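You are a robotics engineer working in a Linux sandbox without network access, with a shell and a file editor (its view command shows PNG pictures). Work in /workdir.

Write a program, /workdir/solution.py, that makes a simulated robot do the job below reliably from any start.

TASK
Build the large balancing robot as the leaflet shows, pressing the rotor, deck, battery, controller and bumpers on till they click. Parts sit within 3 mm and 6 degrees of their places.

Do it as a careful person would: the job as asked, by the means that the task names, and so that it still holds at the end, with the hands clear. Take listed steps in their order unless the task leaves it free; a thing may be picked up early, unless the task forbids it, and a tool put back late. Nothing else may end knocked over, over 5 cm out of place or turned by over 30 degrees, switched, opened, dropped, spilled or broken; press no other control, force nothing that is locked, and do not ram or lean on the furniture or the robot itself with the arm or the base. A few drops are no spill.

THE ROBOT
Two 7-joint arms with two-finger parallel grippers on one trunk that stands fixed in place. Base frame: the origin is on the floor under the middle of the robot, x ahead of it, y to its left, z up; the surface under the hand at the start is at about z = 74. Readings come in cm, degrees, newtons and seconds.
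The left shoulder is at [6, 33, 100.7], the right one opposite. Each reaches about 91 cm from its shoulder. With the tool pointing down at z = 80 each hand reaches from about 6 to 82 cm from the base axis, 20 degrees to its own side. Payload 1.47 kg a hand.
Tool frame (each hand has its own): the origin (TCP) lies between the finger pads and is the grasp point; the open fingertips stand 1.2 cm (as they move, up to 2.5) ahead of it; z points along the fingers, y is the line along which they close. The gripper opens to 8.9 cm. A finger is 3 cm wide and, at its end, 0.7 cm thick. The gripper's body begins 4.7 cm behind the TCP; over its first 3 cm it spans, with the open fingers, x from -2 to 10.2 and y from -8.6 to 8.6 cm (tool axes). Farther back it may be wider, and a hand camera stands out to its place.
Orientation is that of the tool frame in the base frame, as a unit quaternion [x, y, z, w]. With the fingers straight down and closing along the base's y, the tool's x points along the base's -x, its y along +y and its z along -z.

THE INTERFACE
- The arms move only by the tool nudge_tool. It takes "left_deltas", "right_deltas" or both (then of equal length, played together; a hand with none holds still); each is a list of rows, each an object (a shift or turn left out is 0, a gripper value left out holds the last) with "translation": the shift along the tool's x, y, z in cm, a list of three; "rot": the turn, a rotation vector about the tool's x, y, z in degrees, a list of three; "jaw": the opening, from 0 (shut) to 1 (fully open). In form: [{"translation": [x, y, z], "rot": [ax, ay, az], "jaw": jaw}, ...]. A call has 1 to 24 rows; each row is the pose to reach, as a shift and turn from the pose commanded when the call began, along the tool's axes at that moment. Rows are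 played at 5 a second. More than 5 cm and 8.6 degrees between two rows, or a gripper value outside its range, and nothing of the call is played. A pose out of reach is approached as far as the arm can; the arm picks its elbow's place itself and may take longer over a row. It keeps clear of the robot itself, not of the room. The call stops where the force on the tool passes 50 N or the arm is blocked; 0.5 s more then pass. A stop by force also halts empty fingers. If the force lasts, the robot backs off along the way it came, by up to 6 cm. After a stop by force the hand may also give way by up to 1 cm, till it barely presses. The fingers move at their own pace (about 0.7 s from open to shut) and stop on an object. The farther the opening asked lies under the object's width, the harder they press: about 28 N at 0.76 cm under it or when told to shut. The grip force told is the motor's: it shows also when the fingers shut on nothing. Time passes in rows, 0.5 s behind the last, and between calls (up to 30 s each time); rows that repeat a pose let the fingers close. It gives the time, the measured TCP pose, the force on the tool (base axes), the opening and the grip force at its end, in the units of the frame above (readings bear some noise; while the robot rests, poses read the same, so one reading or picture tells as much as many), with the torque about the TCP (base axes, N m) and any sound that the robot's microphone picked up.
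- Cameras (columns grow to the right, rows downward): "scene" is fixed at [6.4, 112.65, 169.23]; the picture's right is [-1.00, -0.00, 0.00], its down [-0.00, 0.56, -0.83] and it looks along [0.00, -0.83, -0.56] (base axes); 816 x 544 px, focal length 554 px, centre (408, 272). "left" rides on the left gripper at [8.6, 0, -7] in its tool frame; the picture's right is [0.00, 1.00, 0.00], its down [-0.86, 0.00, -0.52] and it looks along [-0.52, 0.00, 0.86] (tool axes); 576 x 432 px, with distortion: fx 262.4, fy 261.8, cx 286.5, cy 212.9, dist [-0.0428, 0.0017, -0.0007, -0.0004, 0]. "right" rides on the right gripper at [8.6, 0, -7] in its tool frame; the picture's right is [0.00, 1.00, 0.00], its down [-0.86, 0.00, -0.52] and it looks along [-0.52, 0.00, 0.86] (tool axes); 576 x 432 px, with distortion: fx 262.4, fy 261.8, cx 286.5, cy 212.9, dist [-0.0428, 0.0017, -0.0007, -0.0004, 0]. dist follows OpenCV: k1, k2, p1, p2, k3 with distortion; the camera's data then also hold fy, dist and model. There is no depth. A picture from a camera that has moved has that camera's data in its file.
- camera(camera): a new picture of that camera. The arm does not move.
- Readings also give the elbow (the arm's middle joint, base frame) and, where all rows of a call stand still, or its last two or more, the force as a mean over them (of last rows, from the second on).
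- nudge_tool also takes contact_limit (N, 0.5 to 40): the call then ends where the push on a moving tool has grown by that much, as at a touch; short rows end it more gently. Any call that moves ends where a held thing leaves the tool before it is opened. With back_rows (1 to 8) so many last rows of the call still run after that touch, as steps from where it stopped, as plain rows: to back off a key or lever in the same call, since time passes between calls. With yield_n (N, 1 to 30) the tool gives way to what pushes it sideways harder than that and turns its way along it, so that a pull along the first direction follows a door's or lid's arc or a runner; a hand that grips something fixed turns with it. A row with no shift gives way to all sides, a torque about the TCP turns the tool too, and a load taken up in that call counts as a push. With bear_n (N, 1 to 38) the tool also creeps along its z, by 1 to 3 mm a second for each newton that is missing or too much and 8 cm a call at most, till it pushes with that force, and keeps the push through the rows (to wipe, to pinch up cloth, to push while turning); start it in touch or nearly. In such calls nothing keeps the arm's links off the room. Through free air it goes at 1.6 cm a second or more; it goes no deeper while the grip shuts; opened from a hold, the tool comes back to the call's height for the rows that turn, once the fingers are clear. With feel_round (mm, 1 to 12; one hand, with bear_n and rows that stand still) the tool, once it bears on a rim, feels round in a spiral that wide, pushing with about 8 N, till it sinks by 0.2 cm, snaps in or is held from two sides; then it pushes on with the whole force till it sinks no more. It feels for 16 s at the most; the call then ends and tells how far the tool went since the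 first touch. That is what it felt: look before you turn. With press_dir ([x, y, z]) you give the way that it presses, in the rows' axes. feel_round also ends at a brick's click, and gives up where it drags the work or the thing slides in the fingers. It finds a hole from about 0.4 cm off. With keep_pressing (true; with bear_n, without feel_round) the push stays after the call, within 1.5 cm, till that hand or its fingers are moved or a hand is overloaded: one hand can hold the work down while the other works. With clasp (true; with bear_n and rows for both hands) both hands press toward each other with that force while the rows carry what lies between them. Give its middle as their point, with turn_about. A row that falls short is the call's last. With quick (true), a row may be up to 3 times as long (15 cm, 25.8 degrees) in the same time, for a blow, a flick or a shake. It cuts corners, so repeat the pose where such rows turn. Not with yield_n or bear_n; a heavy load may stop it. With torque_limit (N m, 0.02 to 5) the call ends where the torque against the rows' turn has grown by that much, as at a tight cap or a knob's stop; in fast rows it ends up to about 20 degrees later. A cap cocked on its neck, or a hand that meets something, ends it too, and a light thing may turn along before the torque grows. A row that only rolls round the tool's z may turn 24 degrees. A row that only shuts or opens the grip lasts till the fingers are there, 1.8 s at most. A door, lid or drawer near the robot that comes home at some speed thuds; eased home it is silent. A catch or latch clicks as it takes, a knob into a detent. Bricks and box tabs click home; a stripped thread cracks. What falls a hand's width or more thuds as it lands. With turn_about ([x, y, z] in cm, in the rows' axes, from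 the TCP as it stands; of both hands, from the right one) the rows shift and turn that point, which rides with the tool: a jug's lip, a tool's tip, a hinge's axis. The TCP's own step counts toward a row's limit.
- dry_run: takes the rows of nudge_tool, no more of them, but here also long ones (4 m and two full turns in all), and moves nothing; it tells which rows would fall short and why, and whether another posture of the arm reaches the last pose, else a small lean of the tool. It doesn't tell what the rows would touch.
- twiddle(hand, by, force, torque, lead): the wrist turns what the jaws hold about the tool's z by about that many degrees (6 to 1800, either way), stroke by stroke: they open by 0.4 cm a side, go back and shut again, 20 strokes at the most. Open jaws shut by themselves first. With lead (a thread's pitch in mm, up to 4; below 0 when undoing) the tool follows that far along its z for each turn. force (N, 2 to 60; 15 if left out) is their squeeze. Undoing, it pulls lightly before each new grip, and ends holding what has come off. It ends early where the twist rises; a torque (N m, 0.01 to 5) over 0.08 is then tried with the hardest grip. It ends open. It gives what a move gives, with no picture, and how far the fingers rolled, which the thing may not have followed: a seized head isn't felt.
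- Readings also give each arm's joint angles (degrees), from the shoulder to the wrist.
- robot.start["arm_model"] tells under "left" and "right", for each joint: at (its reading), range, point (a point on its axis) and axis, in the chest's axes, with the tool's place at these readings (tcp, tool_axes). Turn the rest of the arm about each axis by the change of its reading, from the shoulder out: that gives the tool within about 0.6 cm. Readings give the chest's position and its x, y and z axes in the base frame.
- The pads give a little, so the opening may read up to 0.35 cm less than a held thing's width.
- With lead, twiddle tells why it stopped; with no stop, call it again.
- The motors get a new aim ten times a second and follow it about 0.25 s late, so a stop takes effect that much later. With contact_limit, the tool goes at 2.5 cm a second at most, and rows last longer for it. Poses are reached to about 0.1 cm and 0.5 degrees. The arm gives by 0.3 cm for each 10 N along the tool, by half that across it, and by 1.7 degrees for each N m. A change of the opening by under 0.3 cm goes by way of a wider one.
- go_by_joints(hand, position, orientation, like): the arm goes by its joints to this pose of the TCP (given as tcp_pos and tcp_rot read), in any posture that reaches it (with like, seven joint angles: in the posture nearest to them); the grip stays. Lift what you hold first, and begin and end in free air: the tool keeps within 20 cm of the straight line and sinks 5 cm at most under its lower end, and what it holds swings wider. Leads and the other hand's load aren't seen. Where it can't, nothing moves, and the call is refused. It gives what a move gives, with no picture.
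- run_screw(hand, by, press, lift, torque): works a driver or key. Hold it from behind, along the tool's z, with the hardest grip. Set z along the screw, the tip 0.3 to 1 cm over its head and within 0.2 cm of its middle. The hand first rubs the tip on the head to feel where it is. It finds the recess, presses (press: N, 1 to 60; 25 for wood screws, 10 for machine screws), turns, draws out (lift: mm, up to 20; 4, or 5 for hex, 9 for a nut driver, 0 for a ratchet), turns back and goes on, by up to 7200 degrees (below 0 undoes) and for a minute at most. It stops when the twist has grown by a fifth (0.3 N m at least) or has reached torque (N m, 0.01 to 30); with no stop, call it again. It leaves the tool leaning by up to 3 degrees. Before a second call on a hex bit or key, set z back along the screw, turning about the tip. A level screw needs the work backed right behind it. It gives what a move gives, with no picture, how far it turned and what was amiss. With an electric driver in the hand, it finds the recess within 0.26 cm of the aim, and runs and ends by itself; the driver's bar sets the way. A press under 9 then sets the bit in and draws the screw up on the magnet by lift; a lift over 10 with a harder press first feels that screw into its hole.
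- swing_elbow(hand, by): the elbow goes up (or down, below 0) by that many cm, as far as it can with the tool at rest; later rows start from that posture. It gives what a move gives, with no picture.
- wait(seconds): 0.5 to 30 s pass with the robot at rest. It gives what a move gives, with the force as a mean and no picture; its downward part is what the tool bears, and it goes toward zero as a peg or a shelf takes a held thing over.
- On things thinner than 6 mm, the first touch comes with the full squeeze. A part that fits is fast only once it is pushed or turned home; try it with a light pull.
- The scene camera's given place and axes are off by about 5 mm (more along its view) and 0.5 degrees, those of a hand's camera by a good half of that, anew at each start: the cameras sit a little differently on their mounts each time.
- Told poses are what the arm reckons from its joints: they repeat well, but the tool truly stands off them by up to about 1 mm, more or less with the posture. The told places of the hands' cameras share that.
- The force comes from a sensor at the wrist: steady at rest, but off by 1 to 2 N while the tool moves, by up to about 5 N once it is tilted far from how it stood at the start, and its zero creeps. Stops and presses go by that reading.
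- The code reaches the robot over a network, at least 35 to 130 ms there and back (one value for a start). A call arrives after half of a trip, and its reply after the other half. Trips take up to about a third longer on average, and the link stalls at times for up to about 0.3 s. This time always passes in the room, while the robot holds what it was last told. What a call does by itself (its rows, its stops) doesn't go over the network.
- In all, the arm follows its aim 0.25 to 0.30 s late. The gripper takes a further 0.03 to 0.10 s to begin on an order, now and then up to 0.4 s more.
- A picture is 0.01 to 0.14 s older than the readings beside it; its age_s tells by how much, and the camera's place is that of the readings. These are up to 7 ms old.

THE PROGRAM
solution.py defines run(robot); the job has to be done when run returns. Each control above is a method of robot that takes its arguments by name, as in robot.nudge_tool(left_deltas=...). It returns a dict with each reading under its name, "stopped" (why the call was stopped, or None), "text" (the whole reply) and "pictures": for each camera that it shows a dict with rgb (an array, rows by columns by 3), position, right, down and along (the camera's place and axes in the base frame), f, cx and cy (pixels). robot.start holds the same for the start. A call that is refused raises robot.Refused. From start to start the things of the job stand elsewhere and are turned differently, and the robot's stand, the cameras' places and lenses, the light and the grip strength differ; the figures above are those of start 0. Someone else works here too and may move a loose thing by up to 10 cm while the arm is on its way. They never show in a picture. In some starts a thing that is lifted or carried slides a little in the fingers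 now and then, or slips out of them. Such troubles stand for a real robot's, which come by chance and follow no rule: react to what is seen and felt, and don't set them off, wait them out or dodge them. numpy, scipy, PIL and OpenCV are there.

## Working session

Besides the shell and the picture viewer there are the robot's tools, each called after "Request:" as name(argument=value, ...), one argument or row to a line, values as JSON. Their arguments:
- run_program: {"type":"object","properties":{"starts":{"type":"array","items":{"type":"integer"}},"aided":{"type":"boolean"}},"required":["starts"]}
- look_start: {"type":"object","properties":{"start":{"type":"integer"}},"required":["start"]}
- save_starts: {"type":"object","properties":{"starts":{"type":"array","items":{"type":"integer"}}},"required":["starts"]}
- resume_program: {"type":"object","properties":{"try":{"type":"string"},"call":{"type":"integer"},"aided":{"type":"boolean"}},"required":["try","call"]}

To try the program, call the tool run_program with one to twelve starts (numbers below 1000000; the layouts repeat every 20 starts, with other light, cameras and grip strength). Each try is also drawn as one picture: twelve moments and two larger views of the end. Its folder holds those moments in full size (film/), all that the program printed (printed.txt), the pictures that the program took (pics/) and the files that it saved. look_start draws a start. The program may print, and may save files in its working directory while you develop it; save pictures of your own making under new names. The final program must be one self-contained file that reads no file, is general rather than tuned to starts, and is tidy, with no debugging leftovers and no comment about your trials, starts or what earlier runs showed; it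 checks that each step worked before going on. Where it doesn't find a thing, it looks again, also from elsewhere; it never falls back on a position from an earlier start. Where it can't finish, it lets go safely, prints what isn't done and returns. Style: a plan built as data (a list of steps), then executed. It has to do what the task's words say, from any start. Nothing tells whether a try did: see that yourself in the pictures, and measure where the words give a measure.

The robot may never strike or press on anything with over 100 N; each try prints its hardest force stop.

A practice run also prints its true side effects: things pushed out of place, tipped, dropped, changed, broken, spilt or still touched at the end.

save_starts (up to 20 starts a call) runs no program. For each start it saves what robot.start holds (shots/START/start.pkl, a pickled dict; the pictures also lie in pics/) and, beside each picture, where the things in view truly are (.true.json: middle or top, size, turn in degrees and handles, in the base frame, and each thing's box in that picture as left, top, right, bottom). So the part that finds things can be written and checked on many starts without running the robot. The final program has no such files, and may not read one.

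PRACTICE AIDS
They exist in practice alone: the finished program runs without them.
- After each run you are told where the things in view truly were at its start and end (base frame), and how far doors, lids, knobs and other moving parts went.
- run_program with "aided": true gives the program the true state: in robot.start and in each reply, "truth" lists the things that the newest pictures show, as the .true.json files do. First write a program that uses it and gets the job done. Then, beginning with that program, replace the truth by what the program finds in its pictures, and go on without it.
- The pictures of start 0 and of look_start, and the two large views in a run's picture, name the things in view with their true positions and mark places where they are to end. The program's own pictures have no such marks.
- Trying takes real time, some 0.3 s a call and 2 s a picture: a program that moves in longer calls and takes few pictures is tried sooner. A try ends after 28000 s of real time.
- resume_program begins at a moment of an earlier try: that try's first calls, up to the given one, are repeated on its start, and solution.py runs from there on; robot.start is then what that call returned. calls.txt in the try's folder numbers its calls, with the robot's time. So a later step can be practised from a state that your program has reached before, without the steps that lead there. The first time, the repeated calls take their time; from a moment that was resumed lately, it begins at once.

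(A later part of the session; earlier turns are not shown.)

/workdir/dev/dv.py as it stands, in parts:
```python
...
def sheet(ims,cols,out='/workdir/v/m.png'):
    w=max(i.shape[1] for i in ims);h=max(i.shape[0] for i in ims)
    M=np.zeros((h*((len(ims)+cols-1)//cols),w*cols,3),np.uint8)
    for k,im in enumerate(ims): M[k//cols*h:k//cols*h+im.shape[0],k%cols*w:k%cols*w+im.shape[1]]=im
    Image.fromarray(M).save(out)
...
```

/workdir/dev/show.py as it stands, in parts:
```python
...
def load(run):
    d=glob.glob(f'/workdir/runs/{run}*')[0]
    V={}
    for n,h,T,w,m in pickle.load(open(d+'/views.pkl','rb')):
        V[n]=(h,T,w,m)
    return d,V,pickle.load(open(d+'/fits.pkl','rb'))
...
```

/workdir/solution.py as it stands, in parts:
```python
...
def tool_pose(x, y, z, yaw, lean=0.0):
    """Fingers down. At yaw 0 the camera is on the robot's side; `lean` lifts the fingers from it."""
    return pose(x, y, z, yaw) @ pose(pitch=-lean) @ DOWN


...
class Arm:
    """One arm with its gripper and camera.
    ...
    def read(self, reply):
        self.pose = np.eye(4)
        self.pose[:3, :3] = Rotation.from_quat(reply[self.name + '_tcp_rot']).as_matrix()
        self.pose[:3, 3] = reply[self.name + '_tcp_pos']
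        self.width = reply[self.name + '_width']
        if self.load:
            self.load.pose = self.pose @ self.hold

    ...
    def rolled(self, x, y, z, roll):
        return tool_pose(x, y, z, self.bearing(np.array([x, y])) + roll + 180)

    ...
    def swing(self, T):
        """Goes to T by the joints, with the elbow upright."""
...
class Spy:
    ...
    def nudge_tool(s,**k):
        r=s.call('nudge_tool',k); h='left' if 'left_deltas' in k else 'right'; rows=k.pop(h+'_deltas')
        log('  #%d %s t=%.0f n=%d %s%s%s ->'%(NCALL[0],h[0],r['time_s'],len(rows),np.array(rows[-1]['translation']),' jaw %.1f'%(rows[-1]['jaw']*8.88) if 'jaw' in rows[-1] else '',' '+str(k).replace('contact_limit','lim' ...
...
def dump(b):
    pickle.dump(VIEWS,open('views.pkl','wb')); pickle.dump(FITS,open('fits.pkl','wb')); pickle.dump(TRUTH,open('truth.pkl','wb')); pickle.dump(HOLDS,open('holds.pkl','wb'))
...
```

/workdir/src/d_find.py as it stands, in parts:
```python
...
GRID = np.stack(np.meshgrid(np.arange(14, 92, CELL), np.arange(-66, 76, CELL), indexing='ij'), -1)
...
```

```bash
cd /workdir; cat src/i_build.py src/z_main.py; cat dev/x4.py dev/trace.py mkdev.sh; cat dev/hv.py dev/hv2.py dev/dv.py dev/show.py
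```

```text
# ---------------------------------------------------------------- building

TRIES = 12
HOVER, LIFT = 0.5, 3.0
SNUG, LOOSE = (0.1, 0.05, 0.05, 0.3, 0.3, 1.0), (0.4, 0.05, 0.4, 0.3, 4.0, 1.0)
PECKS = [(0, 0), (0, 0), (0, 0.12), (0, -0.12), (0.12, 0), (-0.12, 0), (0, 0.22), (0, -0.22), (0.22, 0), (-0.22, 0)]


def leeway(part, sigma):
    """How far a part may be off; the turn of a round one cannot be seen."""
    return (*sigma[:5], 0.01) if HANDLING[part.kind].turns == ROUND else sigma


def slides(arm):
    """The holds into which a load may have slid: along the fingers, or round the line between them."""
    pads = (0, 0, tip_reach(arm.held_width) - 1)
    return ([pose(z=z) @ arm.gripped for z in np.arange(0, grip_in_use(arm).depth(), 0.6)]
            + [about(pads, pose(pitch=angle)) @ arm.gripped for angle in (-32, -20, -9, 9, 20, 32)])


class Builder(Planner):
    """Carries out the moves, and checks each."""

    def measure_hold(self, arm, views):
        """Measures how the load lies in the fingers; False if the views do not show it."""
        load, tool = arm.load, views[0].tool
        others = self.without(load)

        def fitted(hold, sigma, reaches):
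            trial = replace(load, pose=tool @ hold)
            share = fit([trial], views, others + [trial], leeway(load, sigma), reaches, tool)
            return share, share * sum(Edges(view, trial, others).found() for view in views), inv(tool) @ trial.pose

        share, merit, hold = fitted(arm.gripped, SNUG if len(views) == 1 else LOOSE, (4, 2, 2))
        if share < 0.9:
            slid = max((fitted(start, LOOSE, (6, 3, 2)) for start in slides(arm)), key=lambda result: result[1])
            if slid[0] > max(share + 0.06, WELL_SEEN) and slid[1] > 1.15 * merit:
                share, _, hold = slid
                arm.gripped = hold
        if share > SEEN:
            arm.hold, load.pose = hold, arm.pose @ hold
        return share > SEEN

    def close_on(self, grip, where):
        """From just short of a part at `where`, moves in and grips it; gives its pose in the tool frame."""
        arm, part, T = grip.arm, grip.part, where @ grip.tool
        arm.go(backed(T, grip.depth() + 1.5), 1.0, 6)
        if not (arm.go(backed(T, 0.6), 1.0, 5) and arm.go(T, 0.15, 4)) and untwist(inv(arm.pose) @ T)[2] > 0.3:
            arm.go(backed(arm.pose, 2))
            raise Setback(f'the fingers landed on something at the {part.kind}', part)
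        arm.grip(0)
        if abs(arm.width - grip.width) > min(0.4, grip.width / 2):
            self.back_off(grip)
            raise Setback(f'the fingers missed the {part.kind}', part)
        hold = inv(arm.pose) @ where
        return pose(y=-apply(hold, grip.tool[:3, 3])[1]) @ hold

    def back_off(self, grip):
        grip.arm.load = None
        grip.arm.grip(grip.width + grip.opening)
        grip.arm.go(backed(grip.arm.pose, grip.depth() + 4), 2.0)

    def pick(self, grip):
        arm, part = grip.arm, grip.part
        T = backed(part.pose @ grip.tool, grip.depth() + 3)
        self.travel(arm, T)
        arm.grip(grip.width + grip.opening)
        if not arm.go(T, 2.0, 6):
            raise Setback(f'something is in the way of the {part.kind}', part)
        before, trials = part.pose, [replace(part, pose=change @ part.pose) for _, change in turned(part)]
        sigma = leeway(part, (1, 1, 0.03, 0.02, 0.02, 5)) if part.tilt() < 0.5 else (0.4, 0.4, 0.1, 2, 2, 4)
        view, others = arm.look(), self.without(part)
        shares = [fit([trial], [view], others + [trial], sigma, (12, 6, 3, 2), pose(*trial.middle())) for trial in trials]
        if max(shares) < SEEN:
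            raise Setback(f'the {part.kind} is not where it was', part)
        part.pose = trials[int(np.argmax(shares))].pose
        change = untwist(inv(before) @ part.pose)
        if np.linalg.norm(change[:3]) > 1 or np.linalg.norm(change[3:]) > 10:
            raise Setback(f'the {part.kind} lies otherwise than was thought')
        part.origin = part.pose
        arm.take(part, self.close_on(grip, part.pose))
        part.base = None
        arm.to_height(arm.pose[2, 3] + LIFT, 0.6, 15)

    def set_down(self, arm, where):
        """Puts the load down at a free place, by touch. The floor plate is carried there low."""
        part = arm.load
        if part is self.floor:
            arm.go(raised(where @ inv(arm.hold), LIFT), 1.0, 8)
        else:
            self.travel(arm, where @ inv(arm.hold))
        seen = self.measure_hold(arm, [arm.look()])
        T = where @ inv(arm.hold)
        arm.hover(raised(T, 1.0))
        arm.to_height(T[2, 3] - 1.5, 0.1, 4)
        self.back_off(replace(grip_in_use(arm), opening=PINCH_OPENING))
        if not seen or part.tilt() > 4 or abs(part.pose[2, 3] - TABLE_Z) > 0.4:
            raise Setback(f'the {part.kind} may not stand upright', part)
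        level([part])

    def hand_over(self, giver, where, taker):
        """Holds the load up between the arms, where the other hand takes it."""
        part, arm = giver.load, taker.arm
        self.travel(giver, where @ inv(giver.hold))
        self.measure_hold(giver, [giver.look()])
        arm.grip(taker.width + taker.opening)
        arm.swing(backed(part.pose @ taker.tool, 18))
        arm.go(backed(part.pose @ taker.tool, taker.depth() + 3), 2.0, 6)
        seen = replace(part)
        if fit([seen], [arm.look()], self.without(part) + [seen], (0.2, 0.2, 0.2, 1, 1, 1), (8, 4, 2, 2)) < SEEN:
            seen = part
        try:
            hold = self.close_on(taker, seen.pose)
        except Setback as setback:
            arm.go(backed(arm.pose, 12))
            raise Setback(setback, None if giver.load else part) from None
        given = replace(grip_in_use(giver), opening=PINCH_OPENING)
        arm.take(part, max((hold @ tumble for tumble in tumbles(part.kind)), key=lambda T: -T[2, 2]))
        self.back_off(given)
        giver.go(backed(giver.pose, 8))

    def call_watcher(self, arm, hover):
        """Brings the free hand to where it sees from the side a face that hovers over its seat."""
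        watcher = arm.partner
        for T in self.watching_poses(watcher, arm.hand(raised(hover, -POST_LENGTH)), hover @ arm.hold)[:4]:
            try:
                watcher.grip(FULL_WIDTH)
                watcher.swing(T)
                return watcher
            except Setback:
                if not arm.load:
                    raise
        return None

    def sight(self, arm, watcher):
        """Measures the assembly and the hold; gives the camera's idea of where the tool is, from the arm's."""
        assembly, views = self.group(self.floor), [arm.look()]
        level(assembly)
        if fit(assembly, views, self.scene, (0.7, 0.7, 0.1, 0.1, 0.1, 3)) < SEEN:
            raise Setback('the assembly is not where it was', self.floor)
        if watcher:
            view, seen = watcher.look(), [replace(thing) for thing in assembly]
            fit(seen, [view], self.without(*assembly) + seen, (0.2, 0.2, 0.2, 0.15, 0.15, 0.15), (4, 2, 2))
            view.pose = self.floor.pose @ inv(seen[0].pose) @ view.pose
            views.append(view)
        self.measure_hold(arm, views)
        return inv(arm.hold) @ inv(views[0].tool) @ arm.pose

    def slide_home(self, arm, home, entry):
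        """Lowers a part that lies loosely in its seat; True if it went in and came to rest."""
        if not arm.to_height(home + entry - 0.7, 0.1, 4):
            return False
        arm.ease(min(home + 0.6, arm.pose[2, 3]), 0.5, 6)
        return not arm.to_height(home - 0.6, 0.1, 4) and arm.pose[2, 3] < home + 0.3 * entry

    def press_home(self, arm, home, entry):
        """Presses a part on, harder each time; True if it clicked."""
        clicks = arm.clicks
        arm.to_height(home - 0.5, 0.1, 4)
        if arm.clicks == clicks and arm.pose[2, 3] > home + entry - 0.3:
            arm.play([arm.pose] * 3, bear_n=8, feel_round=3, press_dir=(-arm.pose[2, :3]).tolist())
        if arm.clicks == clicks and arm.pose[2, 3] > home + entry - 0.15:
            return False
        for force in (12, 18, 26, 36):
            arm.to_height(arm.pose[2, 3] - 2.0, 0.1, force)
            if arm.clicks > clicks:
                return True
        return False

    def insert(self, arm, seat):
        """Takes the load to its seat; where it does not go in, measures anew and tries beside."""
        part, handling = arm.load, HANDLING[arm.load.kind]
        lift = handling.entry + HOVER
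        hover = raised(self.floor.pose @ seat @ inv(arm.hold), lift)
        self.travel(arm, hover)
        watcher = self.call_watcher(arm, hover) if handling.edge_on else None
        push = self.press_home if handling.clicks else self.slide_home
        for peck in [None, *PECKS]:
            tool = self.sight(arm, watcher)
            T = self.floor.pose @ seat @ pose(*peck or ()) @ tool
            if np.linalg.norm(untwist(inv(hover) @ T)[3:]) > 8:
                raise Setback(f'the {part.kind} has turned in the fingers')
            if not arm.hover(raised(T, lift)):
                arm.go(raised(arm.pose, LIFT))
                raise Setback(f'something is in the way of the {part.kind}', self.floor)
            if peck:
                arm.settle(raised(T, lift), arm.hold[:3, 3])
                if push(arm, T[2, 3], handling.entry):
                    self.back_off(grip_in_use(arm))
                    part.base, part.pose = self.floor, self.floor.pose @ seat
                    return
                if not arm.ease(T[2, 3] + lift, 0.5, 6):
                    break
        raise Unfinished(f'the {part.kind} does not go into its seat')

    def is_seated(self, part, seat):
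        turns = itertools.product(range(0, 360, HANDLING[part.kind].turns), tumbles(part.kind))
        offs = (untwist(inv(self.floor.pose @ seat @ pose(yaw=yaw) @ tumble) @ part.pose) for yaw, tumble in turns)
        return any(np.linalg.norm(off[:3]) < 0.3 and np.linalg.norm(off[3:]) < 5 for off in offs)

    def check(self, arm, part, seat):
        """Looks whether a loose part that was just let go sits in its seat."""
        view, assembly = arm.look(), self.group(self.floor)
        level(assembly)
        fit(assembly, [view], self.scene, (0.5, 0.5, 0.1, 0.1, 0.1, 2))
        trial = replace(part)
        share = fit([trial], [view], self.without(part) + [trial], (0.1, 0.1, 0.3, 0.5, 0.5, 2), (6, 3, 2))
        seated = share > SEEN and self.is_seated(trial, seat)
        level(assembly)
        if not seated:
            part.base = None
            raise Setback(f'the {part.kind} does not seem to sit in its seat', part)

    def carry_out(self, move):
        arm, part = move.grip.arm, move.grip.part
        if not arm.load:
            self.pick(move.grip)
        if move.taker:
            self.hand_over(arm, move.goal, move.taker)
        elif not move.step:
            self.set_down(arm, move.goal)
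        else:
            self.insert(arm, move.goal)
            if not HANDLING[part.kind].clicks:
                self.check(arm, part, move.goal)

    def persist(self, next_move):
        """Makes the moves that `next_move` gives, till it gives none; looks anew after each setback."""
        for _ in range(TRIES):
            if not (move := next_move()):
                return
            try:
                self.carry_out(move)
            except Setback as setback:
                print(f'Setback: {setback}.')
                if setback.thing:
                    self.find_again(setback.thing)
        raise Unfinished('a part could not be fitted in many tries')

    def build(self, steps):
        """Does one of these steps, which are of one kind, and gives it back."""
        parts = [thing for thing in self.scene if thing.kind == steps[0].kind and thing.base is not self.floor]

        def done():
            part = parts[0]
            if part.base is self.floor:
                return min(steps, key=lambda step: np.linalg.norm((self.floor.pose @ step.seat - part.pose)[:3, 3]))
            if not (self.holder() or HANDLING[part.kind].clicks):
                return next((step for step in steps if self.is_seated(part, step.seat)), None)
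            return None

        def next_move():
            if done():
                return None
            move = self.choose(steps, parts)
            parts[:] = [move.grip.part]
            return move

        self.persist(next_move)
        step = done()
        if parts[0].base is not self.floor:
            parts[0].base, parts[0].pose = self.floor, self.floor.pose @ step.seat
        return step

    def let_go(self):
        """Puts down whatever a hand still holds, and takes both hands out of the way."""
        if arm := self.holder():
            grip, part = grip_in_use(arm), arm.load
            places = [part.origin] + [standing(grip, xy, yaw_of(part.pose)) for xy in self.free_spots(part, [arm])]
            with contextlib.suppress(Setback):
                self.set_down(arm, min(places, key=lambda where: awkwardness(grip, where, self.without(part))))
        for arm in self.arms:
            with contextlib.suppress(Setback):
                self.park(arm)


def run(robot):
    builder = Builder(robot)
    steps = list(PLAN)
    try:
        builder.survey()
        builder.persist(builder.make_room)
        while steps:
            steps.remove(builder.build([step for step in steps if step.kind == steps[0].kind]))
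        print('The balancing robot is built.')
    except (Unfinished, Setback, robot.Refused) as trouble:
        print(f'Stopped: {trouble}. Not fitted: {", ".join(step.kind for step in steps)}.')
    builder.let_go()

_co=Builder.carry_out
def carry_out(self,m):
    g=m.grip
    log('== MOVE',g.part.kind,g.arm.name,'from',pp(g.part.pose),'grip',pp(g.tool),'w',g.width,'seat' if m.step else 'pass' if m.taker else 'spot',pp(m.goal),'real %.0f'%(time.time()-T0))
    try: _co(self,m)
    except Exception as e:
        log('!! ',type(e).__name__,e); raise
    finally:
        dump(self); snapshot(self,'scene_%04d.pkl'%NCALL[0])
Builder.carry_out=carry_out
_mh=Builder.measure_hold
def measure_hold(self,arm,views):
    QUIET[0]=True; g0=arm.gripped; t0=time.time(); n0=len(FITS)
    HOLDS.append(dict(views=[(v.n,v.pose.copy()) for v in views],kind=arm.load.kind,gripped=g0,hold=arm.hold,width=arm.held_width,scene=[(t.kind,t.pose.copy()) for t in self.without(arm.load)],partner=(arm.partner.pose.copy(),arm.partner.width),own=(arm.pose.copy(),arm.width)))
    r=_mh(self,arm,views); QUIET[0]=False
    sh=[f[3] for f in FITS[n0:]]; del FITS[n0+1:]
    FITS[n0]=(FITS[n0][0],[(arm.load.kind,views[0].tool@arm.hold)],FITS[n0][2],sh[0])
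    log('     hold',r,'%.1fs'%(time.time()-t0),'shares',np.array([sh[0],max(sh)]),'SLID' if arm.gripped is not g0 else '','vs gripped',untwist(arm.hold@inv(g0)),'foot',arm.hold[:3,3]-g0[:3,3])
    return r
Builder.measure_hold=measure_hold
_loc=locate
def locate(thing,guesses,views,others):
    QUIET[0]=True; n0=len(FITS); T,s=_loc(thing,guesses,views,others); QUIET[0]=False; del FITS[n0:]
    FITS.append(([v.n for v in views],[(thing.kind,T)],[(t.kind,t.pose.copy()) for t in others],s))
    log('  LOCATE',thing.kind,'share %.2f'%s,pp(T),'middle',apply(T,thing.shape.middle),'views',[v.n for v in views]); return T,s
_run=run
_init=Builder.__init__
B=[None]
def init(self,robot): _init(self,robot); B[0]=self
Builder.__init__=init
_sv=Builder.survey
def survey(self):
    _sv(self)
    for a in self.arms: log('mount',a.name,untwist(a.mount))
    snapshot(self,'scene.pkl'); log('real %.0f'%(time.time()-T0))
Builder.survey=survey
def run(robot):
    try: _run(Spy(robot))
    finally:
        dump(B[0]); log('END real %.0f'%(time.time()-T0), 'floor',pp(B[0].floor.pose) if B[0].floor else None)


# ================= dev tracing
import time, pickle
T0=time.time()
np.set_printoptions(precision=2,suppress=True,linewidth=200)
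def pp(T):
    e=Rotation.from_matrix(T[:3,:3]).as_euler('ZYX',degrees=True)
    return '(%.2f %.2f %.2f | %.2f %.2f %.2f)'%(*T[:3,3],*e)
LOGF=open('trace.txt','w')
def log(*a):
    print(*a,file=LOGF,flush=True)
def extra(reply):
    return ['CONTACT '+l[11:17] if 'as much as was asked' in l else l[:200] for l in reply['text'].split('\n') if l and not l.startswith(('left_','right_','chest','time_s','left joints','right joints'))]
VIEWS=[]; NCALL=[0]; TRUTH=[]; LAST=[None]
KIND={'cube floor plate':'floor','slotted post':'post','plain face':'plain face','blue drive face':'drive face','cube top plate':'top','brass rotor':'rotor','orange deck':'deck','black battery':'battery','green controller':'controller','round bumper':'bumper'}
class Spy:
    def __init__(s,rb): s.rb=rb; s.start=rb.start; s.Refused=rb.Refused
    def __getattr__(s,k): return getattr(s.rb,k)
    def call(s,name,k):
        try: r=getattr(s.rb,name)(**k)
        except s.rb.Refused as e:
            NCALL[0]+=1; log('  #%d REFUSED'%NCALL[0],name,str(k)[:200],e); raise
        NCALL[0]+=1; LAST[0]=r
        if r.get('truth'): TRUTH.append((NCALL[0],r['truth']))
        return r
    def camera(s,**k):
        r=s.call('camera',k); x=[l for l in r['text'].split('\n') if 'heard' in l]; log('  #%d %s look'%(NCALL[0],k['camera'][0]),*x); return r
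    def go_by_joints(s,**k):
        r=s.call('go_by_joints',k); h=k['hand']
        log('  #%d %s t=%.0f joints ->'%(NCALL[0],h[0],r['time_s']),r[h+'_tcp_pos'],np.round(r[h+'_joint angles']).astype(int),'Fz',r[h+'_ft_force'][2],'w',r[h+'_width'],*extra(r)); return r
    def nudge_tool(s,**k):
        r=s.call('nudge_tool',k); h='left' if 'left_deltas' in k else 'right'; rows=k.pop(h+'_deltas')
        log('  #%d %s t=%.0f n=%d %s%s%s ->'%(NCALL[0],h[0],r['time_s'],len(rows),np.array(rows[-1]['translation']),' jaw %.1f'%(rows[-1]['jaw']*8.88) if 'jaw' in rows[-1] else '',' '+str(k).replace('contact_limit','lim') if k else ''),r[h+'_tcp_pos'],'F',r[h+'_ft_force'],'w',r[h+'_width'],*extra(r)); return r
_look=Arm.look
def look(self):
    v=_look(self); v.n=NCALL[0]
    VIEWS.append((NCALL[0],self.name,self.pose.copy(),self.width,self.mount.copy()))
    return v
Arm.look=look
FITS=[]; HOLDS=[]; QUIET=[False]
_fit=fit
def fit(things,views,scene,sigma,reaches=(8,4,2,2),frame=None):
    before=things[0].pose.copy()
    s=_fit(things,views,scene,sigma,reaches,frame)
    if len(views)<=2 or QUIET[0]:
        if not QUIET[0]: log('     fit %s x%d v%d share %.2f %s moved %s'%(things[0].kind,len(things),len(views),s,pp(things[0].pose),untwist(inv(before)@things[0].pose)))
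        FITS.append(([v.n for v in views],[(t.kind,t.pose.copy()) for t in things],[(t.kind,t.pose.copy()) for t in scene if t not in things and t.kind!='hand'],s))
    return s
_best=best_fit
def best_fit(things,changes,views,*a):
    s,P=_best(things,changes,views,*a)
    if len(views)>2: log('  found',things[0].kind,'share %.2f'%s,pp(P[0]),'scores',np.array([c[0] for c in changes]))
    return s,P
def dump(b):
    pickle.dump(VIEWS,open('views.pkl','wb')); pickle.dump(FITS,open('fits.pkl','wb')); pickle.dump(TRUTH,open('truth.pkl','wb')); pickle.dump(HOLDS,open('holds.pkl','wb'))
def snapshot(b,name):
    pickle.dump(dict(scene=[(t.kind,t.pose,b.scene.index(t.base) if t.base else None) for t in b.scene],table=b.table,mounts=[a.mount for a in b.arms]),open(name,'wb'))
#!/bin/bash
cd /workdir; cat src/[a-z]_*.py dev/trace.py dev/${1:-x4}.py > solution.py; python -c "import ast;ast.parse(open('solution.py').read())"
# hold measurements of a run, offline
from show import *
def holds(run):
    d,V,F=load(run); H=pickle.load(open(d+'/holds.pkl','rb')); out=[]
    for h in H:
        vs=[]
        for k,(n,P) in enumerate(h['views']):
            v=view_of(d,V,n); v.pose=P; v.n=n; T,w=h['partner'] if k==0 else h['own']; v.others=[Thing('hand',hand_body(round(w,1)),T)]; vs.append(v)
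        h['v']=vs; h['sc']=mk(h['scene']); h['run']=run; out.append(h)
    return out
if __name__=='__main__':
    ims=[]
    for run in sys.argv[3:]:
        for h in holds(run):
            if h['kind']==sys.argv[1] and np.abs(h['gripped'][2,2]+1)<0.001:
                v=h['v'][0]; t=Thing(h['kind'],SHAPES[h['kind']],v.tool@h['gripped'])
                im=np.ascontiguousarray(overlay(v,[t],h['sc']+[t],size=int(sys.argv[2]),pad=10)); cv2.putText(im,'%s %d'%(run[9:],v.n),(3,12),0,0.45,(255,255,255)); ims.append(im)
    sheet(ims[:18],6)
from hv import *
from data import KIND
def true_offset(run,h,TR):
    v=h['v'][0]; t=Thing(h['kind'],SHAPES[h['kind']],v.tool@h['g0'])
    L=[x for n,LL in TR if n in [q.n for q in h['v']] for x in LL if KIND.get(x['name'])==h['kind']]
    if not L: return None
    x=min(L,key=lambda x:np.linalg.norm(x['centre']-t.middle()))
    return (x['centre']-t.middle())@v.tool[:3,:3],x['tilt']-t.tilt()
def annotated(run):
    H=holds(run); TR=pickle.load(open(glob.glob(f'/workdir/runs/{run}*')[0]+'/truth.pkl','rb'))
    tr=open(glob.glob(f'/workdir/runs/{run}*')[0]+'/trace.txt').read()
    picks=[int(m) for m in re.findall(r'#(\d+) . t=\d+ n=3 \S+ \S+ \S+ jaw 0.0',tr)]; lastp=None
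    for h in H:
        p=max(q for q in picks if q<h['v'][0].n)
        if p!=lastp: g0=h['gripped']; lastp=p
        h['g0']=g0; h['pick']=p; h['true']=true_offset(run,h,TR)
    return H
if __name__=='__main__':
    np.set_printoptions(precision=2)
    for run in sys.argv[1:]:
        lastp=None
        for h in annotated(run):
            if h['pick']!=lastp: print('\n'+run[9:],h['kind'],end=' '); lastp=h['pick']
            print(h['v'][0].n,None if h['true'] is None else '%s %.0f'%h['true'],end=' | ')
import sys,glob,json,os,pickle,time
import numpy as np, cv2
from PIL import Image
_src=''.join(open(f).read() for f in sorted(glob.glob('/workdir/src/[a-y]_*.py')))
exec(compile(_src,'src','exec'),globals())
np.set_printoptions(precision=3,suppress=True,linewidth=200)
def pic(path):
    d=json.load(open(path+'.json')); d['rgb']=np.array(Image.open(path+'.png').convert('RGB')); return d
def thing(kind,x,y,yaw,z=0): return Thing(kind,SHAPES[kind],pose(x,y,TABLE_Z+z,yaw))
def overlay(view,things,scene,S=4,pad=15,box_=None,wire=False,size=None):
    E=[Edges(view,t,scene) for t in things]; E=[e for e in E if len(e)]
    allp=np.concatenate([view.project(apply(t.pose,t.shape.corners)) for t in things])
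    allp=allp[allp[:,0]>-98]
    x0,y0=np.maximum(allp.min(0)-pad,0).astype(int); x1,y1=np.minimum(allp.max(0)+pad,[576,432]).astype(int)
    if box_: x0,y0,x1,y1=box_
    if size: S=size/max(x1-x0,y1-y0,1)
    im=np.clip(255*(np.clip(view.image[y0:y1,x0:x1],0,None)/230.)**0.8,0,255).astype(np.uint8)
    im=cv2.resize(im,None,fx=S,fy=S,interpolation=cv2.INTER_CUBIC)
    f=lambda p:tuple(np.round(((p-[x0,y0]+0.5)*S-0.5)*16).astype(int).tolist())
    if wire:
        for t in things:
            P=apply(t.pose,t.shape.points); eye=view.pose[:3,3]; d=np.linalg.norm(P-eye,axis=1)
            vis=cast(view.occluders(list({id(q):q for q in [t,*scene]}.values())),eye,(P-eye)/d[:,None])[0]>d-0.04
            for p in view.project(P[vis]): cv2.circle(im,f(p),10,(0,255,255),-1,cv2.LINE_AA,4)
    for e in E:
        P,g,o,c=e.measure(3)
        for p,oo,cc in zip(view.project(P),o,c):
            cv2.circle(im,f(p),16,(255,0,255) if cc>0.2 and abs(oo)<0.7 else (255,255,0) if cc>0.2 else (255,0,0),-1,cv2.LINE_AA,4)
    return im[::-1,::-1]
def sheet(ims,cols,out='/workdir/v/m.png'):
    w=max(i.shape[1] for i in ims);h=max(i.shape[0] for i in ims)
    M=np.zeros((h*((len(ims)+cols-1)//cols),w*cols,3),np.uint8)
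    for k,im in enumerate(ims): M[k//cols*h:k//cols*h+im.shape[0],k%cols*w:k%cols*w+im.shape[1]]=im
    Image.fromarray(M).save(out)
def pp(T): 
    e=Rotation.from_matrix(T[:3,:3]).as_euler('ZYX',degrees=True)
    return '(%.2f %.2f %.2f | %.2f %.2f %.2f)'%(*T[:3,3],*e)
# usage: show.py run cols size N[:kind] ...   overlays of the logged fits on picture N
from dv import *
def load(run):
    d=glob.glob(f'/workdir/runs/{run}*')[0]
    V={}
    for n,h,T,w,m in pickle.load(open(d+'/views.pkl','rb')):
        V[n]=(h,T,w,m)
    return d,V,pickle.load(open(d+'/fits.pkl','rb'))
def view_of(d,V,n,mount=None):
    h,T,w,m=V[n]; f=sorted(glob.glob(f'{d}/pics/*_{h}.png')); idx=[k for k in sorted(V) if V[k][0]==h].index(n)
    return View(pic(f[idx+1][:-4]),T[:3,3],m if mount is None else mount,hand_mask(round(w,1)))
mk=lambda L:[Thing(k,SHAPES[k],T) for k,T in L]
if __name__=='__main__':
    d,V,F=load(sys.argv[1]); cols,size=int(sys.argv[2]),int(sys.argv[3]); ims=[]
    for a in sys.argv[4:]:
        n,_,kind=a.partition(':'); n=int(n); v=view_of(d,V,n)
        fs=[f for f in F if n in f[0] and (not kind or f[1][0][0].startswith(kind.rstrip('+')))]
        if not fs: ims.append(cv2.resize(np.clip(v.image*1.2,0,255).astype(np.uint8)[::-1,::-1],None,fx=size/576,fy=size/576)); continue
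        _,th,sc,s=fs[-1]; th,sc=mk(th),mk(sc)
        im=np.ascontiguousarray(overlay(v,th,th+sc,size=size,wire=kind.endswith('+')))
        cv2.putText(im,'%d %s %.2f'%(n,th[0].kind,s),(3,12),0,0.45,(255,255,255)); ims.append(im)
    sheet(ims,cols)
```

```bash
cd /workdir; grep -n "Setback\|!!" runs/017_start*/trace.txt | head -40; cd dev; python hv.py bumper 170 017_start0 017_start3 017_start13
```

```text
runs/017_start0/trace.txt:327:!!  Setback the drive face does not seem to sit in its seat
runs/017_start0/trace.txt:560:!!  Setback the bumper has turned in the fingers
runs/017_start0/trace.txt:566:!!  Setback the bumper has turned in the fingers
runs/017_start0/trace.txt:575:!!  Setback the bumper may not stand upright
runs/017_start0/trace.txt:617:!!  Setback the bumper has turned in the fingers
runs/017_start0/trace.txt:627:!!  Setback the bumper has turned in the fingers
runs/017_start13/trace.txt:337:!!  Setback the drive face does not seem to sit in its seat
runs/017_start13/trace.txt:523:!!  Setback the bumper has turned in the fingers
runs/017_start13/trace.txt:533:!!  Setback the bumper may not stand upright
runs/017_start13/trace.txt:582:!!  Setback the bumper has turned in the fingers
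runs/017_start13/trace.txt:592:!!  Setback the bumper may not stand upright
runs/017_start13/trace.txt:699:!!  Setback the left arm did not get where it was sent
runs/017_start13/trace.txt:716:!!  Setback the bumper has turned in the fingers
runs/017_start13/trace.txt:722:!!  Setback the bumper has turned in the fingers
runs/017_start13/trace.txt:748:!!  Setback the bumper has turned in the fingers
runs/017_start3/trace.txt:93:!!  Setback the bumper may not stand upright
runs/017_start3/trace.txt:416:!!  Setback the drive face does not seem to sit in its seat
runs/017_start3/trace.txt:627:!!  Setback the bumper has turned in the fingers
runs/017_start3/trace.txt:633:!!  Setback the bumper has turned in the fingers
runs/017_start3/trace.txt:642:!!  Setback the bumper may not stand upright
runs/017_start3/trace.txt:711:!!  Setback the bumper has turned in the fingers
runs/017_start3/trace.txt:721:!!  Setback the bumper may not stand upright
```

View /workdir/v/m.png

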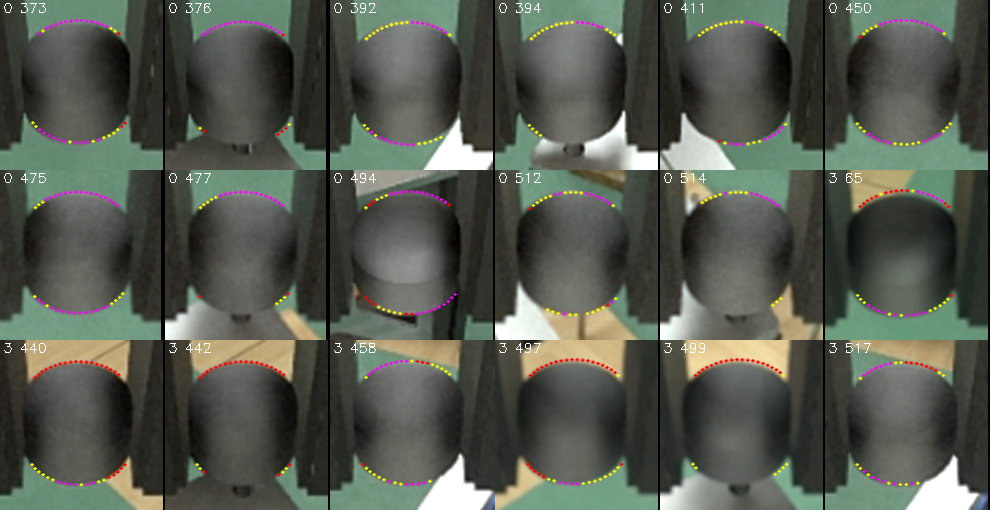

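```bash
cd /workdir/dev; cat > t14.py <<'E'
from dv import *
ims=[]
for r in ['017_start0','017_start3','017_start13','015_start5','015_start8']:
    s=pickle.load(open(f'/workdir/runs/{r}/scene.pkl','rb')); t=s['table']; P=GRID[t]; print(r,P.min(0),P.max(0))
    ims.append(np.dstack([np.uint8(t)*200]*3)[::-1,::-1])
for s in (0,3,13): ims.append(cv2.resize(np.array(Image.open(glob.glob(f'/workdir/shots/{s}/pics/*scene.png')[0]).convert('RGB')),(405,270)))
sheet(ims,3)
E
python t14.py
```

```text
017_start0 [ 23.8  -54.45] [91.7 64.2]
017_start3 [ 33.6  -59.35] [91.7  59.65]
017_start13 [ 18.55 -59.  ] [86.8  58.95]
015_start5 [ 23.8  -54.45] [91.7 64.2]
015_start8 [ 28.7  -54.45] [91.7  64.55]
```

View /workdir/v/m.png

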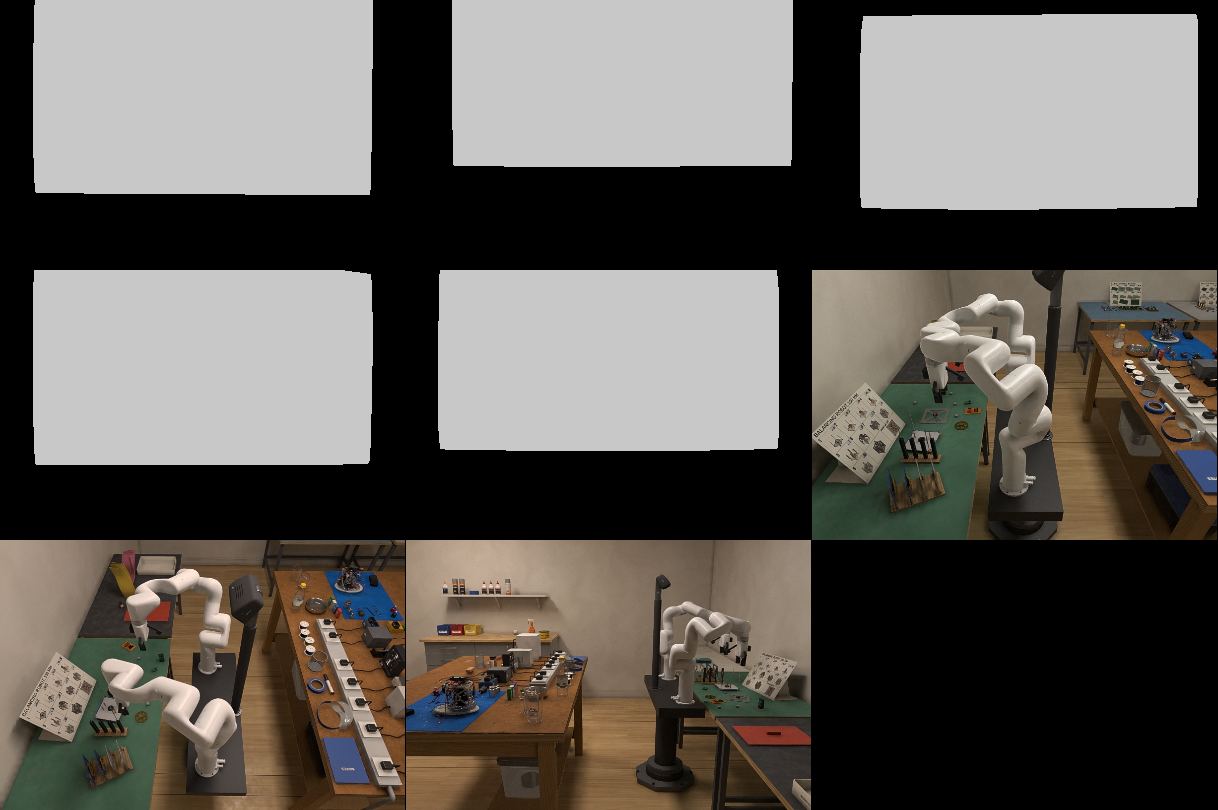

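```bash
cd /workdir; cat dev/x2.py | head -60; echo ------; cat dev/x3.py | head -60; ls runs/01[0-2]*; for r in 009 010 011 012; do echo == $r; head -c 2500 runs/${r}_start0/printed.txt; done
```

```text
def run(robot):
    for name,sg in (('right',1),('left',-1)):
        a=Arm(robot,name)
        for x,y,z,roll,lean in ((32,52,106,0,0),(52,41,93,16,0),(55,-5,96,45,0),(28,20,93,150,0),(60,10,102,-150,0),(76,30,93,140,12),(30,30,93,-100,0),(32,52,106,0,0)):
            T=a.rolled(x,-y*sg,z,roll,lean); t0=a.reply['time_s']; r0=time.time()
            try:
                a.read(robot.go_by_joints(hand=name,position=T[:3,3].tolist(),orientation=Rotation.from_matrix(T[:3,:3]).as_quat().tolist(),like=[sg*a.bearing(T),0,0,110,0,70,-sg*roll]))
            except robot.Refused as e: log('refused',e); continue
            log(name,x,y,z,roll,'dt %.1f real %.1f'%(a.reply['time_s']-t0,time.time()-r0),np.round(untwist(inv(T)@a.pose),2),a.reply[name+'_joint angles'],extra(a.reply))
            if abs(roll)==150:
                a.go(raised(a.pose,-6)); log(a.reply[name+'_joint angles'])
                a.go(raised(a.pose,6),0.3); log(a.reply[name+'_joint angles'])
------
def run(robot):
    b=Bench(Spy(robot))
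    try:
        b.survey()
        for a in b.arms: log('mount',a.name,untwist(a.mount))
        snapshot(b,'scene.pkl'); log('real %.0f'%(time.time()-T0))
        a=b.arms[0]; b.park(b.arms[1])
        roll={0:0,1:90,2:-90,3:150}[int(b.floor.pose[0,3])%4]
        for x in (27,24,21):
            for roll in (0,90,150,-90,-150):
                try: a.swing(a.rolled(x,-33,94,roll))
                except Exception as e: continue
                r=robot.dry_run(right_deltas=[{'translation':[0,0,z]} for z in (6,12,17.5)])
                log('DRY',x,roll,r['text'][:300].replace('\n',' | '))
    finally: dump(b)
runs/010_start0:
calls.txt
film
film.png
pics
printed.txt
solution.py
trace.txt

runs/011_start0:
calls.txt
film
film.png
pics
printed.txt
solution.py
trace.txt

runs/012_start0:
calls.txt
film
film.png
fits.pkl
pics
printed.txt
solution.py
trace.txt
views.pkl
== 009
Traceback (most recent call last):
  File "solution.py", line 978, in run
    x.insert(thing,g,seat,*x.align(thing,g,seat,hold))
                           ~~~~~~~^^^^^^^^^^^^^^^^^^^
  File "solution.py", line 947, in align
    a.play([goal@inv(hold)@inv(v.tool)@a.pose]*2)
    ~~~~~~^^^^^^^^^^^^^^^^^^^^^^^^^^^^^^^^^^^^^^^
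  File "solution.py", line 847, in play
    r=_play(self,poses,width,**o); NCALL[0]+=1
  File "solution.py", line 693, in play
    return self.read(self.robot.nudge_tool(**{self.name + '_deltas': rows}, **options))
                     ~~~~~~~~~~~~~~~~~~~~~^^^^^^^^^^^^^^^^^^^^^^^^^^^^^^^^^^^^^^^^^^^^
Refused: row 1 steps farther than a row can; nothing moved
== 010
== 011
== 012
Traceback (most recent call last):
  File "solution.py", line 984, in run
    thing,g,seat=x.choose(step)
                 ~~~~~~~~^^^^^^
  File "solution.py", line 921, in choose
    log('choose',step.kind,round(best[0],2),best[2].arm.name,'rel yaw',round(tool_yaw(best[2].tool)))
                                            ~~~~^^^
IndexError: tuple index out of range
```

```bash
cd /workdir; for s in 0 3 13; do echo == $s; grep -n "MOVE.*face" runs/017_start$s/trace.txt | cut -c1-200; done; sed -n '/MOVE drive face/,/MOVE top/p' runs/017_start3/trace.txt | grep -v "found\|LOCATE" | cut -c1-190 | sed -n 1,75p
```

```text
== 0
291:== MOVE drive face left from (54.41 40.25 75.18 | -65.34 -0.00 0.01) grip (-0.00 0.00 12.24 | 180.00 0.00 180.00) w 0.3 seat (6.50 0.00 1.58 | -90.00 0.00 0.00) real 694
354:== MOVE drive face left from (49.51 37.93 75.17 | -65.64 -0.01 0.01) grip (0.00 -0.00 12.24 | -0.00 0.00 180.00) w 0.3 seat (0.00 6.50 1.58 | 0.00 0.00 0.00) real 845
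392:== MOVE plain face left from (44.40 35.62 75.17 | -65.64 -0.01 0.01) grip (0.00 -0.00 10.94 | -0.00 0.00 180.00) w 0.3 seat (0.00 -6.50 1.58 | 0.00 0.00 0.00) real 945
429:== MOVE plain face left from (39.30 33.31 75.17 | -65.64 -0.01 0.01) grip (0.00 -0.00 10.94 | -0.00 0.00 180.00) w 0.3 seat (-6.50 0.00 1.58 | 90.00 0.00 0.00) real 1033
== 3
380:== MOVE drive face left from (63.77 38.57 75.15 | -61.98 0.01 0.02) grip (-0.00 0.00 12.24 | 180.00 0.00 180.00) w 0.3 seat (6.50 0.00 1.58 | -90.00 0.00 0.00) real 843
445:== MOVE drive face left from (58.95 35.80 75.13 | -62.21 0.01 0.03) grip (0.00 -0.00 12.24 | -0.00 0.00 180.00) w 0.3 seat (0.00 6.50 1.58 | 0.00 0.00 0.00) real 1025
481:== MOVE plain face left from (49.04 30.58 75.12 | -62.21 0.01 0.03) grip (0.00 -0.00 10.94 | -0.00 0.00 180.00) w 0.3 seat (0.00 -6.50 1.58 | 0.00 0.00 0.00) real 1135
519:== MOVE plain face left from (53.99 33.19 75.13 | -62.21 0.01 0.03) grip (0.00 -0.00 10.94 | -0.00 0.00 180.00) w 0.3 seat (-6.50 0.00 1.58 | 90.00 0.00 0.00) real 1251
== 13
301:== MOVE drive face left from (43.47 29.21 75.20 | -87.98 0.00 0.08) grip (-0.00 0.00 12.24 | 180.00 0.00 180.00) w 0.3 seat (6.50 0.00 1.58 | -90.00 0.00 0.00) real 709
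364:== MOVE drive face left from (37.94 29.15 75.18 | -87.97 -0.00 0.10) grip (-0.00 0.00 12.24 | 180.00 0.00 180.00) w 0.3 seat (0.00 6.50 1.58 | 0.00 0.00 0.00) real 887
399:== MOVE plain face left from (32.34 28.95 75.17 | -87.97 -0.00 0.10) grip (0.00 -0.00 10.94 | -0.00 0.00 180.00) w 0.3 seat (0.00 -6.50 1.58 | 180.00 0.00 0.00) real 989
437:== MOVE plain face left from (26.74 28.75 75.16 | -87.97 -0.00 0.10) grip (0.00 -0.00 10.94 | -0.00 0.00 180.00) w 0.3 seat (-6.50 0.00 1.58 | 90.00 0.00 0.00) real 1105
== MOVE drive face left from (63.77 38.57 75.15 | -61.98 0.01 0.02) grip (-0.00 0.00 12.24 | 180.00 0.00 180.00) w 0.3 seat (6.50 0.00 1.58 | -90.00 0.00 0.00) real 843
  #282 l t=607 joints -> [63.79, 38.55, 92.96] [ -4  23  -2  93   1  64 112] Fz -0.2 w 2.45
  #283 l t=609 n=3 [0. 0. 0.] jaw 1.1 -> [63.79, 38.54, 92.96] F [-0.9, 0.4, 0.0] w 1.12
  #284 l t=610 n=1 [ 0.04 -0.01  0.28] {'lim': 6} -> [63.7, 38.56, 92.76] F [-0.9, 0.0, 0.6] w 1.12
  #285 l look
     fit drive face x1 v1 share 0.65 (63.71 38.35 75.14 | -62.07 0.01 0.02) moved [ 0.18 -0.15 -0.01 -0.    0.   -0.09]
  #286 l t=611 n=3 [-0.19 -0.1   1.58] {'lim': 6} -> [63.74, 38.38, 91.16] F [-0.8, 0.3, -0.2] w 1.12
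  #287 l t=613 n=5 [-0.01 -0.05  3.17] {'lim': 5} -> [63.67, 38.36, 87.96] F [-0.3, 0.3, -0.2] w 1.12
  #288 l t=615 n=5 [-0.04  0.03  0.57] {'lim': 4} -> [63.71, 38.36, 87.52] F [-1.0, 0.5, 1.9] w 1.12
  #289 l t=616 n=3 [0. 0. 0.] jaw 0.0 -> [63.73, 38.37, 87.52] F [0.1, 1.1, 2.5] w 0.28
  #290 l t=618 n=7 [-0.01  0.01 -3.  ] {'lim': 15} -> [63.77, 38.33, 90.45] F [-0.5, 0.5, -2.4] w 0.28
  #291 l t=620 n=5 [ -0.03   0.02 -15.42] -> [63.7, 38.38, 105.85] F [-0.7, 0.8, -1.8] w 0.28
  #292 l t=622 joints -> [50.16, -2.34, 105.91] [37 18  2 79  0 83 29] Fz -2.4 w 0.28
  #293 r t=624 n=3 [0. 0. 0.] jaw 8.9 -> [31.99, -52.05, 106.01] F [-0.1, 0.5, -0.1] w 8.89
  #294 r t=627 joints -> [41.44, -17.48, 101.26] [  8 -34   5 149  36  48 112] Fz -0.1 w 8.89
  #295 l look
     fit floor x9 v1 share 0.78 (51.30 4.07 73.86 | -99.97 0.07 0.06) moved [ 0.04 -0.   -0.14  0.06  0.07  0.06]
  #296 r look
     fit floor x9 v1 share 0.81 (51.25 3.99 73.92 | -100.19 0.11 -0.06) moved [ 0.09 -0.04  0.06 -0.12  0.04 -0.22]
     hold True 3.4s shares [0.86 0.86]  vs gripped [ 0.09  0.03  0.11 -0.01 -0.04  0.18] foot [0.08 0.04 0.11]
  #297 l t=634 n=7 [-0.08 -0.03  5.36] {'lim': 6} -> [50.11, -2.25, 100.52] F [-0.7, 0.4, -2.1] w 0.28
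  #298 l look
     fit floor x9 v1 share 0.80 (51.27 4.07 73.83 | -100.01 0.08 0.07) moved [ 0.01 -0.03 -0.17  0.07  0.08 -0.04]
  #299 r look
     fit floor x9 v1 share 0.80 (51.26 3.96 73.92 | -100.20 0.13 -0.03) moved [ 0.11  0.01  0.09 -0.11  0.05 -0.19]
     hold True 3.8s shares [0.85 0.85]  vs gripped [ 0.09  0.03  0.12 -0.05 -0.18  0.3 ] foot [0.05 0.04 0.12]
  #300 l t=640 n=1 [-0.05  0.07  0.02] -> [50.02, -2.36, 100.46] F [-0.5, 0.5, -2.1] w 0.28
  #301 l t=641 n=1 [ 0.05 -0.02 -0.03] -> [50.14, -2.34, 100.46] F [-1.0, 0.6, -1.8] w 0.28
  #302 l t=644 n=13 [ 0.   -0.    1.16] {'lim': 4} -> [50.09, -2.3, 99.33] F [-0.8, 0.3, -2.0] w 0.28
  #303 l t=650 n=23 [ 0.04 -0.   10.83] {'lim': 6} -> [50.13, -2.34, 88.53] F [-0.5, 0.5, -1.9] w 0.28
  #304 l t=652 n=14 [ 0.   -0.    1.23] {'lim': 4} -> [50.12, -2.34, 87.94] F [-0.9, 0.7, -2.1] w 0.28 CONTACT row 11
  #305 l t=654 n=3 [0. 0. 0.] jaw 1.1 -> [50.18, -2.37, 87.94] F [-0.8, 0.2, 1.0] w 1.08
  #306 l t=655 n=5 [ 0.   -0.   -6.04] -> [50.15, -2.33, 93.99] F [-0.8, 0.5, -0.3] w 1.08
  #307 l look
     fit floor x10 v1 share 0.75 (51.26 4.04 73.90 | -99.98 -0.02 0.10) moved [ 0.03 -0.01 -0.1   0.1  -0.02  0.02]
     fit drive face x1 v1 share 0.80 (50.05 -2.24 75.19 | 169.96 0.25 -0.57) moved [ 0.1  -0.1  -0.29 -0.59  0.16 -0.05]
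!!  Setback the drive face does not seem to sit in its seat
  #308 l t=660 joints -> [32.09, 52.0, 105.97] [-35 -30  -1 130   0  81   1] Fz -0.2 w 1.08
  #309 r t=662 joints -> [50.22, -1.71, 103.99] [ 39  12  -4  90   1  78 134] Fz -0.2 w 8.89
  #310 r look
  #311 r t=664 joints -> [50.25, -1.76, 103.97] [32 13  4 89 -1 78 45] Fz -0.2 w 8.89
  #312 r look
  #313 r t=667 joints -> [50.3, -1.68, 104.02] [ 30  13   6  89  -1  78 -44] Fz -0.3 w 8.89
  #314 r look
  #315 r t=670 joints -> [50.26, -1.69, 104.03] [  23   13   14   89   -3   78 -133] Fz -0.4 w 8.89
  #316 r look
  #317 r t=694 joints -> [50.38, -1.81, 95.96] [  33   14    2  100    0   66 -135] Fz -0.4 w 8.89
  #318 r look
  #319 r t=697 joints -> [50.37, -1.83, 95.98] [ 35  14   0 100   0  65 -45] Fz -0.4 w 8.89
  #320 r look
  #321 r t=700 joints -> [50.33, -1.77, 96.01] [ 38  14  -3 100   1  66  44] Fz -0.3 w 8.89
  #322 r look
  #323 r t=702 joints -> [50.39, -1.8, 96.0] [ 36  14  -1 100   0  66 135] Fz -0.3 w 8.89
  #324 r look
== MOVE drive face left from (58.95 35.80 75.13 | -62.21 0.01 0.03) grip (0.00 -0.00 12.24 | -0.00 0.00 180.00) w 0.3 seat (0.00 6.50 1.58 | 0.00 0.00 0.00) real 1025
  #325 r t=729 joints -> [31.97, -52.02, 106.04] [-35 -31  -1 130  -1  81   1] Fz -0.6 w 8.89
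  #326 l t=732 joints -> [58.93, 35.9, 93.06] [ -4  13   1 106   0  60 -65] Fz 0.1 w 1.08
  #327 l t=734 n=3 [0. 0. 0.] jaw 1.1 -> [58.94, 35.8, 93.06] F [-0.8, -0.1, 0.2] w 1.08
  #328 l t=734 n=1 [0.01 0.   0.4 ] {'lim': 6} -> [58.95, 35.8, 92.65] F [-0.5, -0.1, 0.0] w 1.08
  #329 l look
     fit drive face x1 v1 share 0.54 (58.59 35.89 75.12 | -61.94 0.01 -0.00) moved [-0.25 -0.27 -0.01 -0.03 -0.    0.27]
  #330 l t=736 n=3 [-0.25  0.28  1.5 ] {'lim': 6} -> [58.58, 35.88, 91.14] F [-1.1, -0.3, -0.2] w 1.08
  #331 l t=738 n=5 [-0.02 -0.03  3.18] {'lim': 5} -> [58.61, 35.88, 87.89] F [-0.8, 0.3, 0.3] w 1.08
  #332 l t=740 n=5 [-0.02  0.01  0.53] {'lim': 4} -> [58.6, 35.87, 87.52] F [-1.1, 0.1, 1.8] w 1.08
  #333 l t=741 n=3 [0. 0. 0.] jaw 0.0 -> [58.63, 35.88, 87.52] F [1.2, 0.2, 2.6] w 0.28
  #334 l t=743 n=7 [-0.01 -0.02 -3.  ] {'lim': 15} -> [58.53, 35.92, 90.43] F [-1.0, 0.1, -2.0] w 0.28
  #335 l t=745 n=5 [ -0.02  -0.03 -15.47] -> [58.49, 35.95, 105.91] F [-0.8, -0.1, -2.6] w 0.28
  #336 l t=747 joints -> [57.75, 2.89, 105.92] [ 29  26   2  68  -1  86 -69] Fz -2.3 w 0.28
  #337 r t=748 n=3 [0. 0. 0.] jaw 8.9 -> [32.01, -52.01, 106.04] F [-0.1, 0.5, -0.1] w 8.89
  #338 r t=751 joints -> [40.2, 2.82, 101.19] [  32  -10   22  127  -31   46 -107] Fz 0.3 w 8.89
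  #339 l look
     fit floor x10 v1 share 0.75 (51.34 4.10 73.85 | -99.94 -0.07 0.08) moved [-0.17 -0.03 -0.15  0.08 -0.07  0.22]
  #340 r look
     fit floor x10 v1 share 0.87 (51.31 4.09 73.92 | -100.19 -0.03 0.01) moved [ 0.02 -0.02  0.07 -0.07  0.03 -0.25]
     hold True 0.3s shares [0.91 0.91]  vs gripped [0.05 0.02 0.05 0.74 0.05 0.19] foot [ 0.06 -0.14  0.05]
```

```bash
cd /workdir; cat > dev/x6.py <<'E'
def run(robot):
    import json
    out=[]
    def rec(tag,r,h):
        out.append((tag,r[h+'_tcp_pos'],r[h+'_tcp_rot'],r[h+'_joint angles']))
    h='left'
    a=Arm(robot,h); b=Arm(robot,'right'); a.partner,b.partner=b,a
    b.swing(b.rolled(32,-52,106,0))
    def nud(tag,rows,**k):
        r=robot.nudge_tool(**{h+'_deltas':rows},**k); a.read(r); rec(tag,r,h)
    a.swing(tool_pose(50.03,2.04,106.02,173.2))
    for k in range(6): nud('still',[{'translation':[0,0,0]}]*3)
    for k in range(14): nud('x.02',[{'translation':[0.02,0,0]}])
    for k in range(10): nud('x.04',[{'translation':[0.04,0,0]}])
    for k in range(8): nud('y.07',[{'translation':[0,0.07,0]}])
    for k in range(12): nud('rx.1',[{'rot':[0.1,0,0]}])
    for k in range(6): nud('rx-.35',[{'rot':[-0.35,0,0]}])
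    for k in range(8): nud('rz.2',[{'rot':[0,0,0.2]}])
    for k in range(6): nud('rz.4',[{'rot':[0,0,0.4]}])
    a.swing(tool_pose(53.03,-3.04,106.02,143.2))
    for k in range(3): nud('still',[{'translation':[0,0,0]}]*3)
    for k in range(10): nud('z1',[{'translation':[0,0,0.5]},{'translation':[0,0,1.0]}],contact_limit=6)
    nud('up',[{'translation':[0,0,-0.5*k]} for k in range(1,21)],contact_limit=6)
    for k in range(3): nud('still',[{'translation':[0,0,0]}]*3)
    nud('down',[{'translation':[0,0,0.5*k]} for k in range(1,21)],contact_limit=6)
    for k in range(3): nud('still',[{'translation':[0,0,0]}]*3)
    for k in range(3):
        r=robot.wait(seconds=1); rec('wait',r,h)
    json.dump(out,open('q.json','w'))
E
cp solution.py /tmp/keep.py; ./mkdev.sh x6
```

```text
(no output)
```

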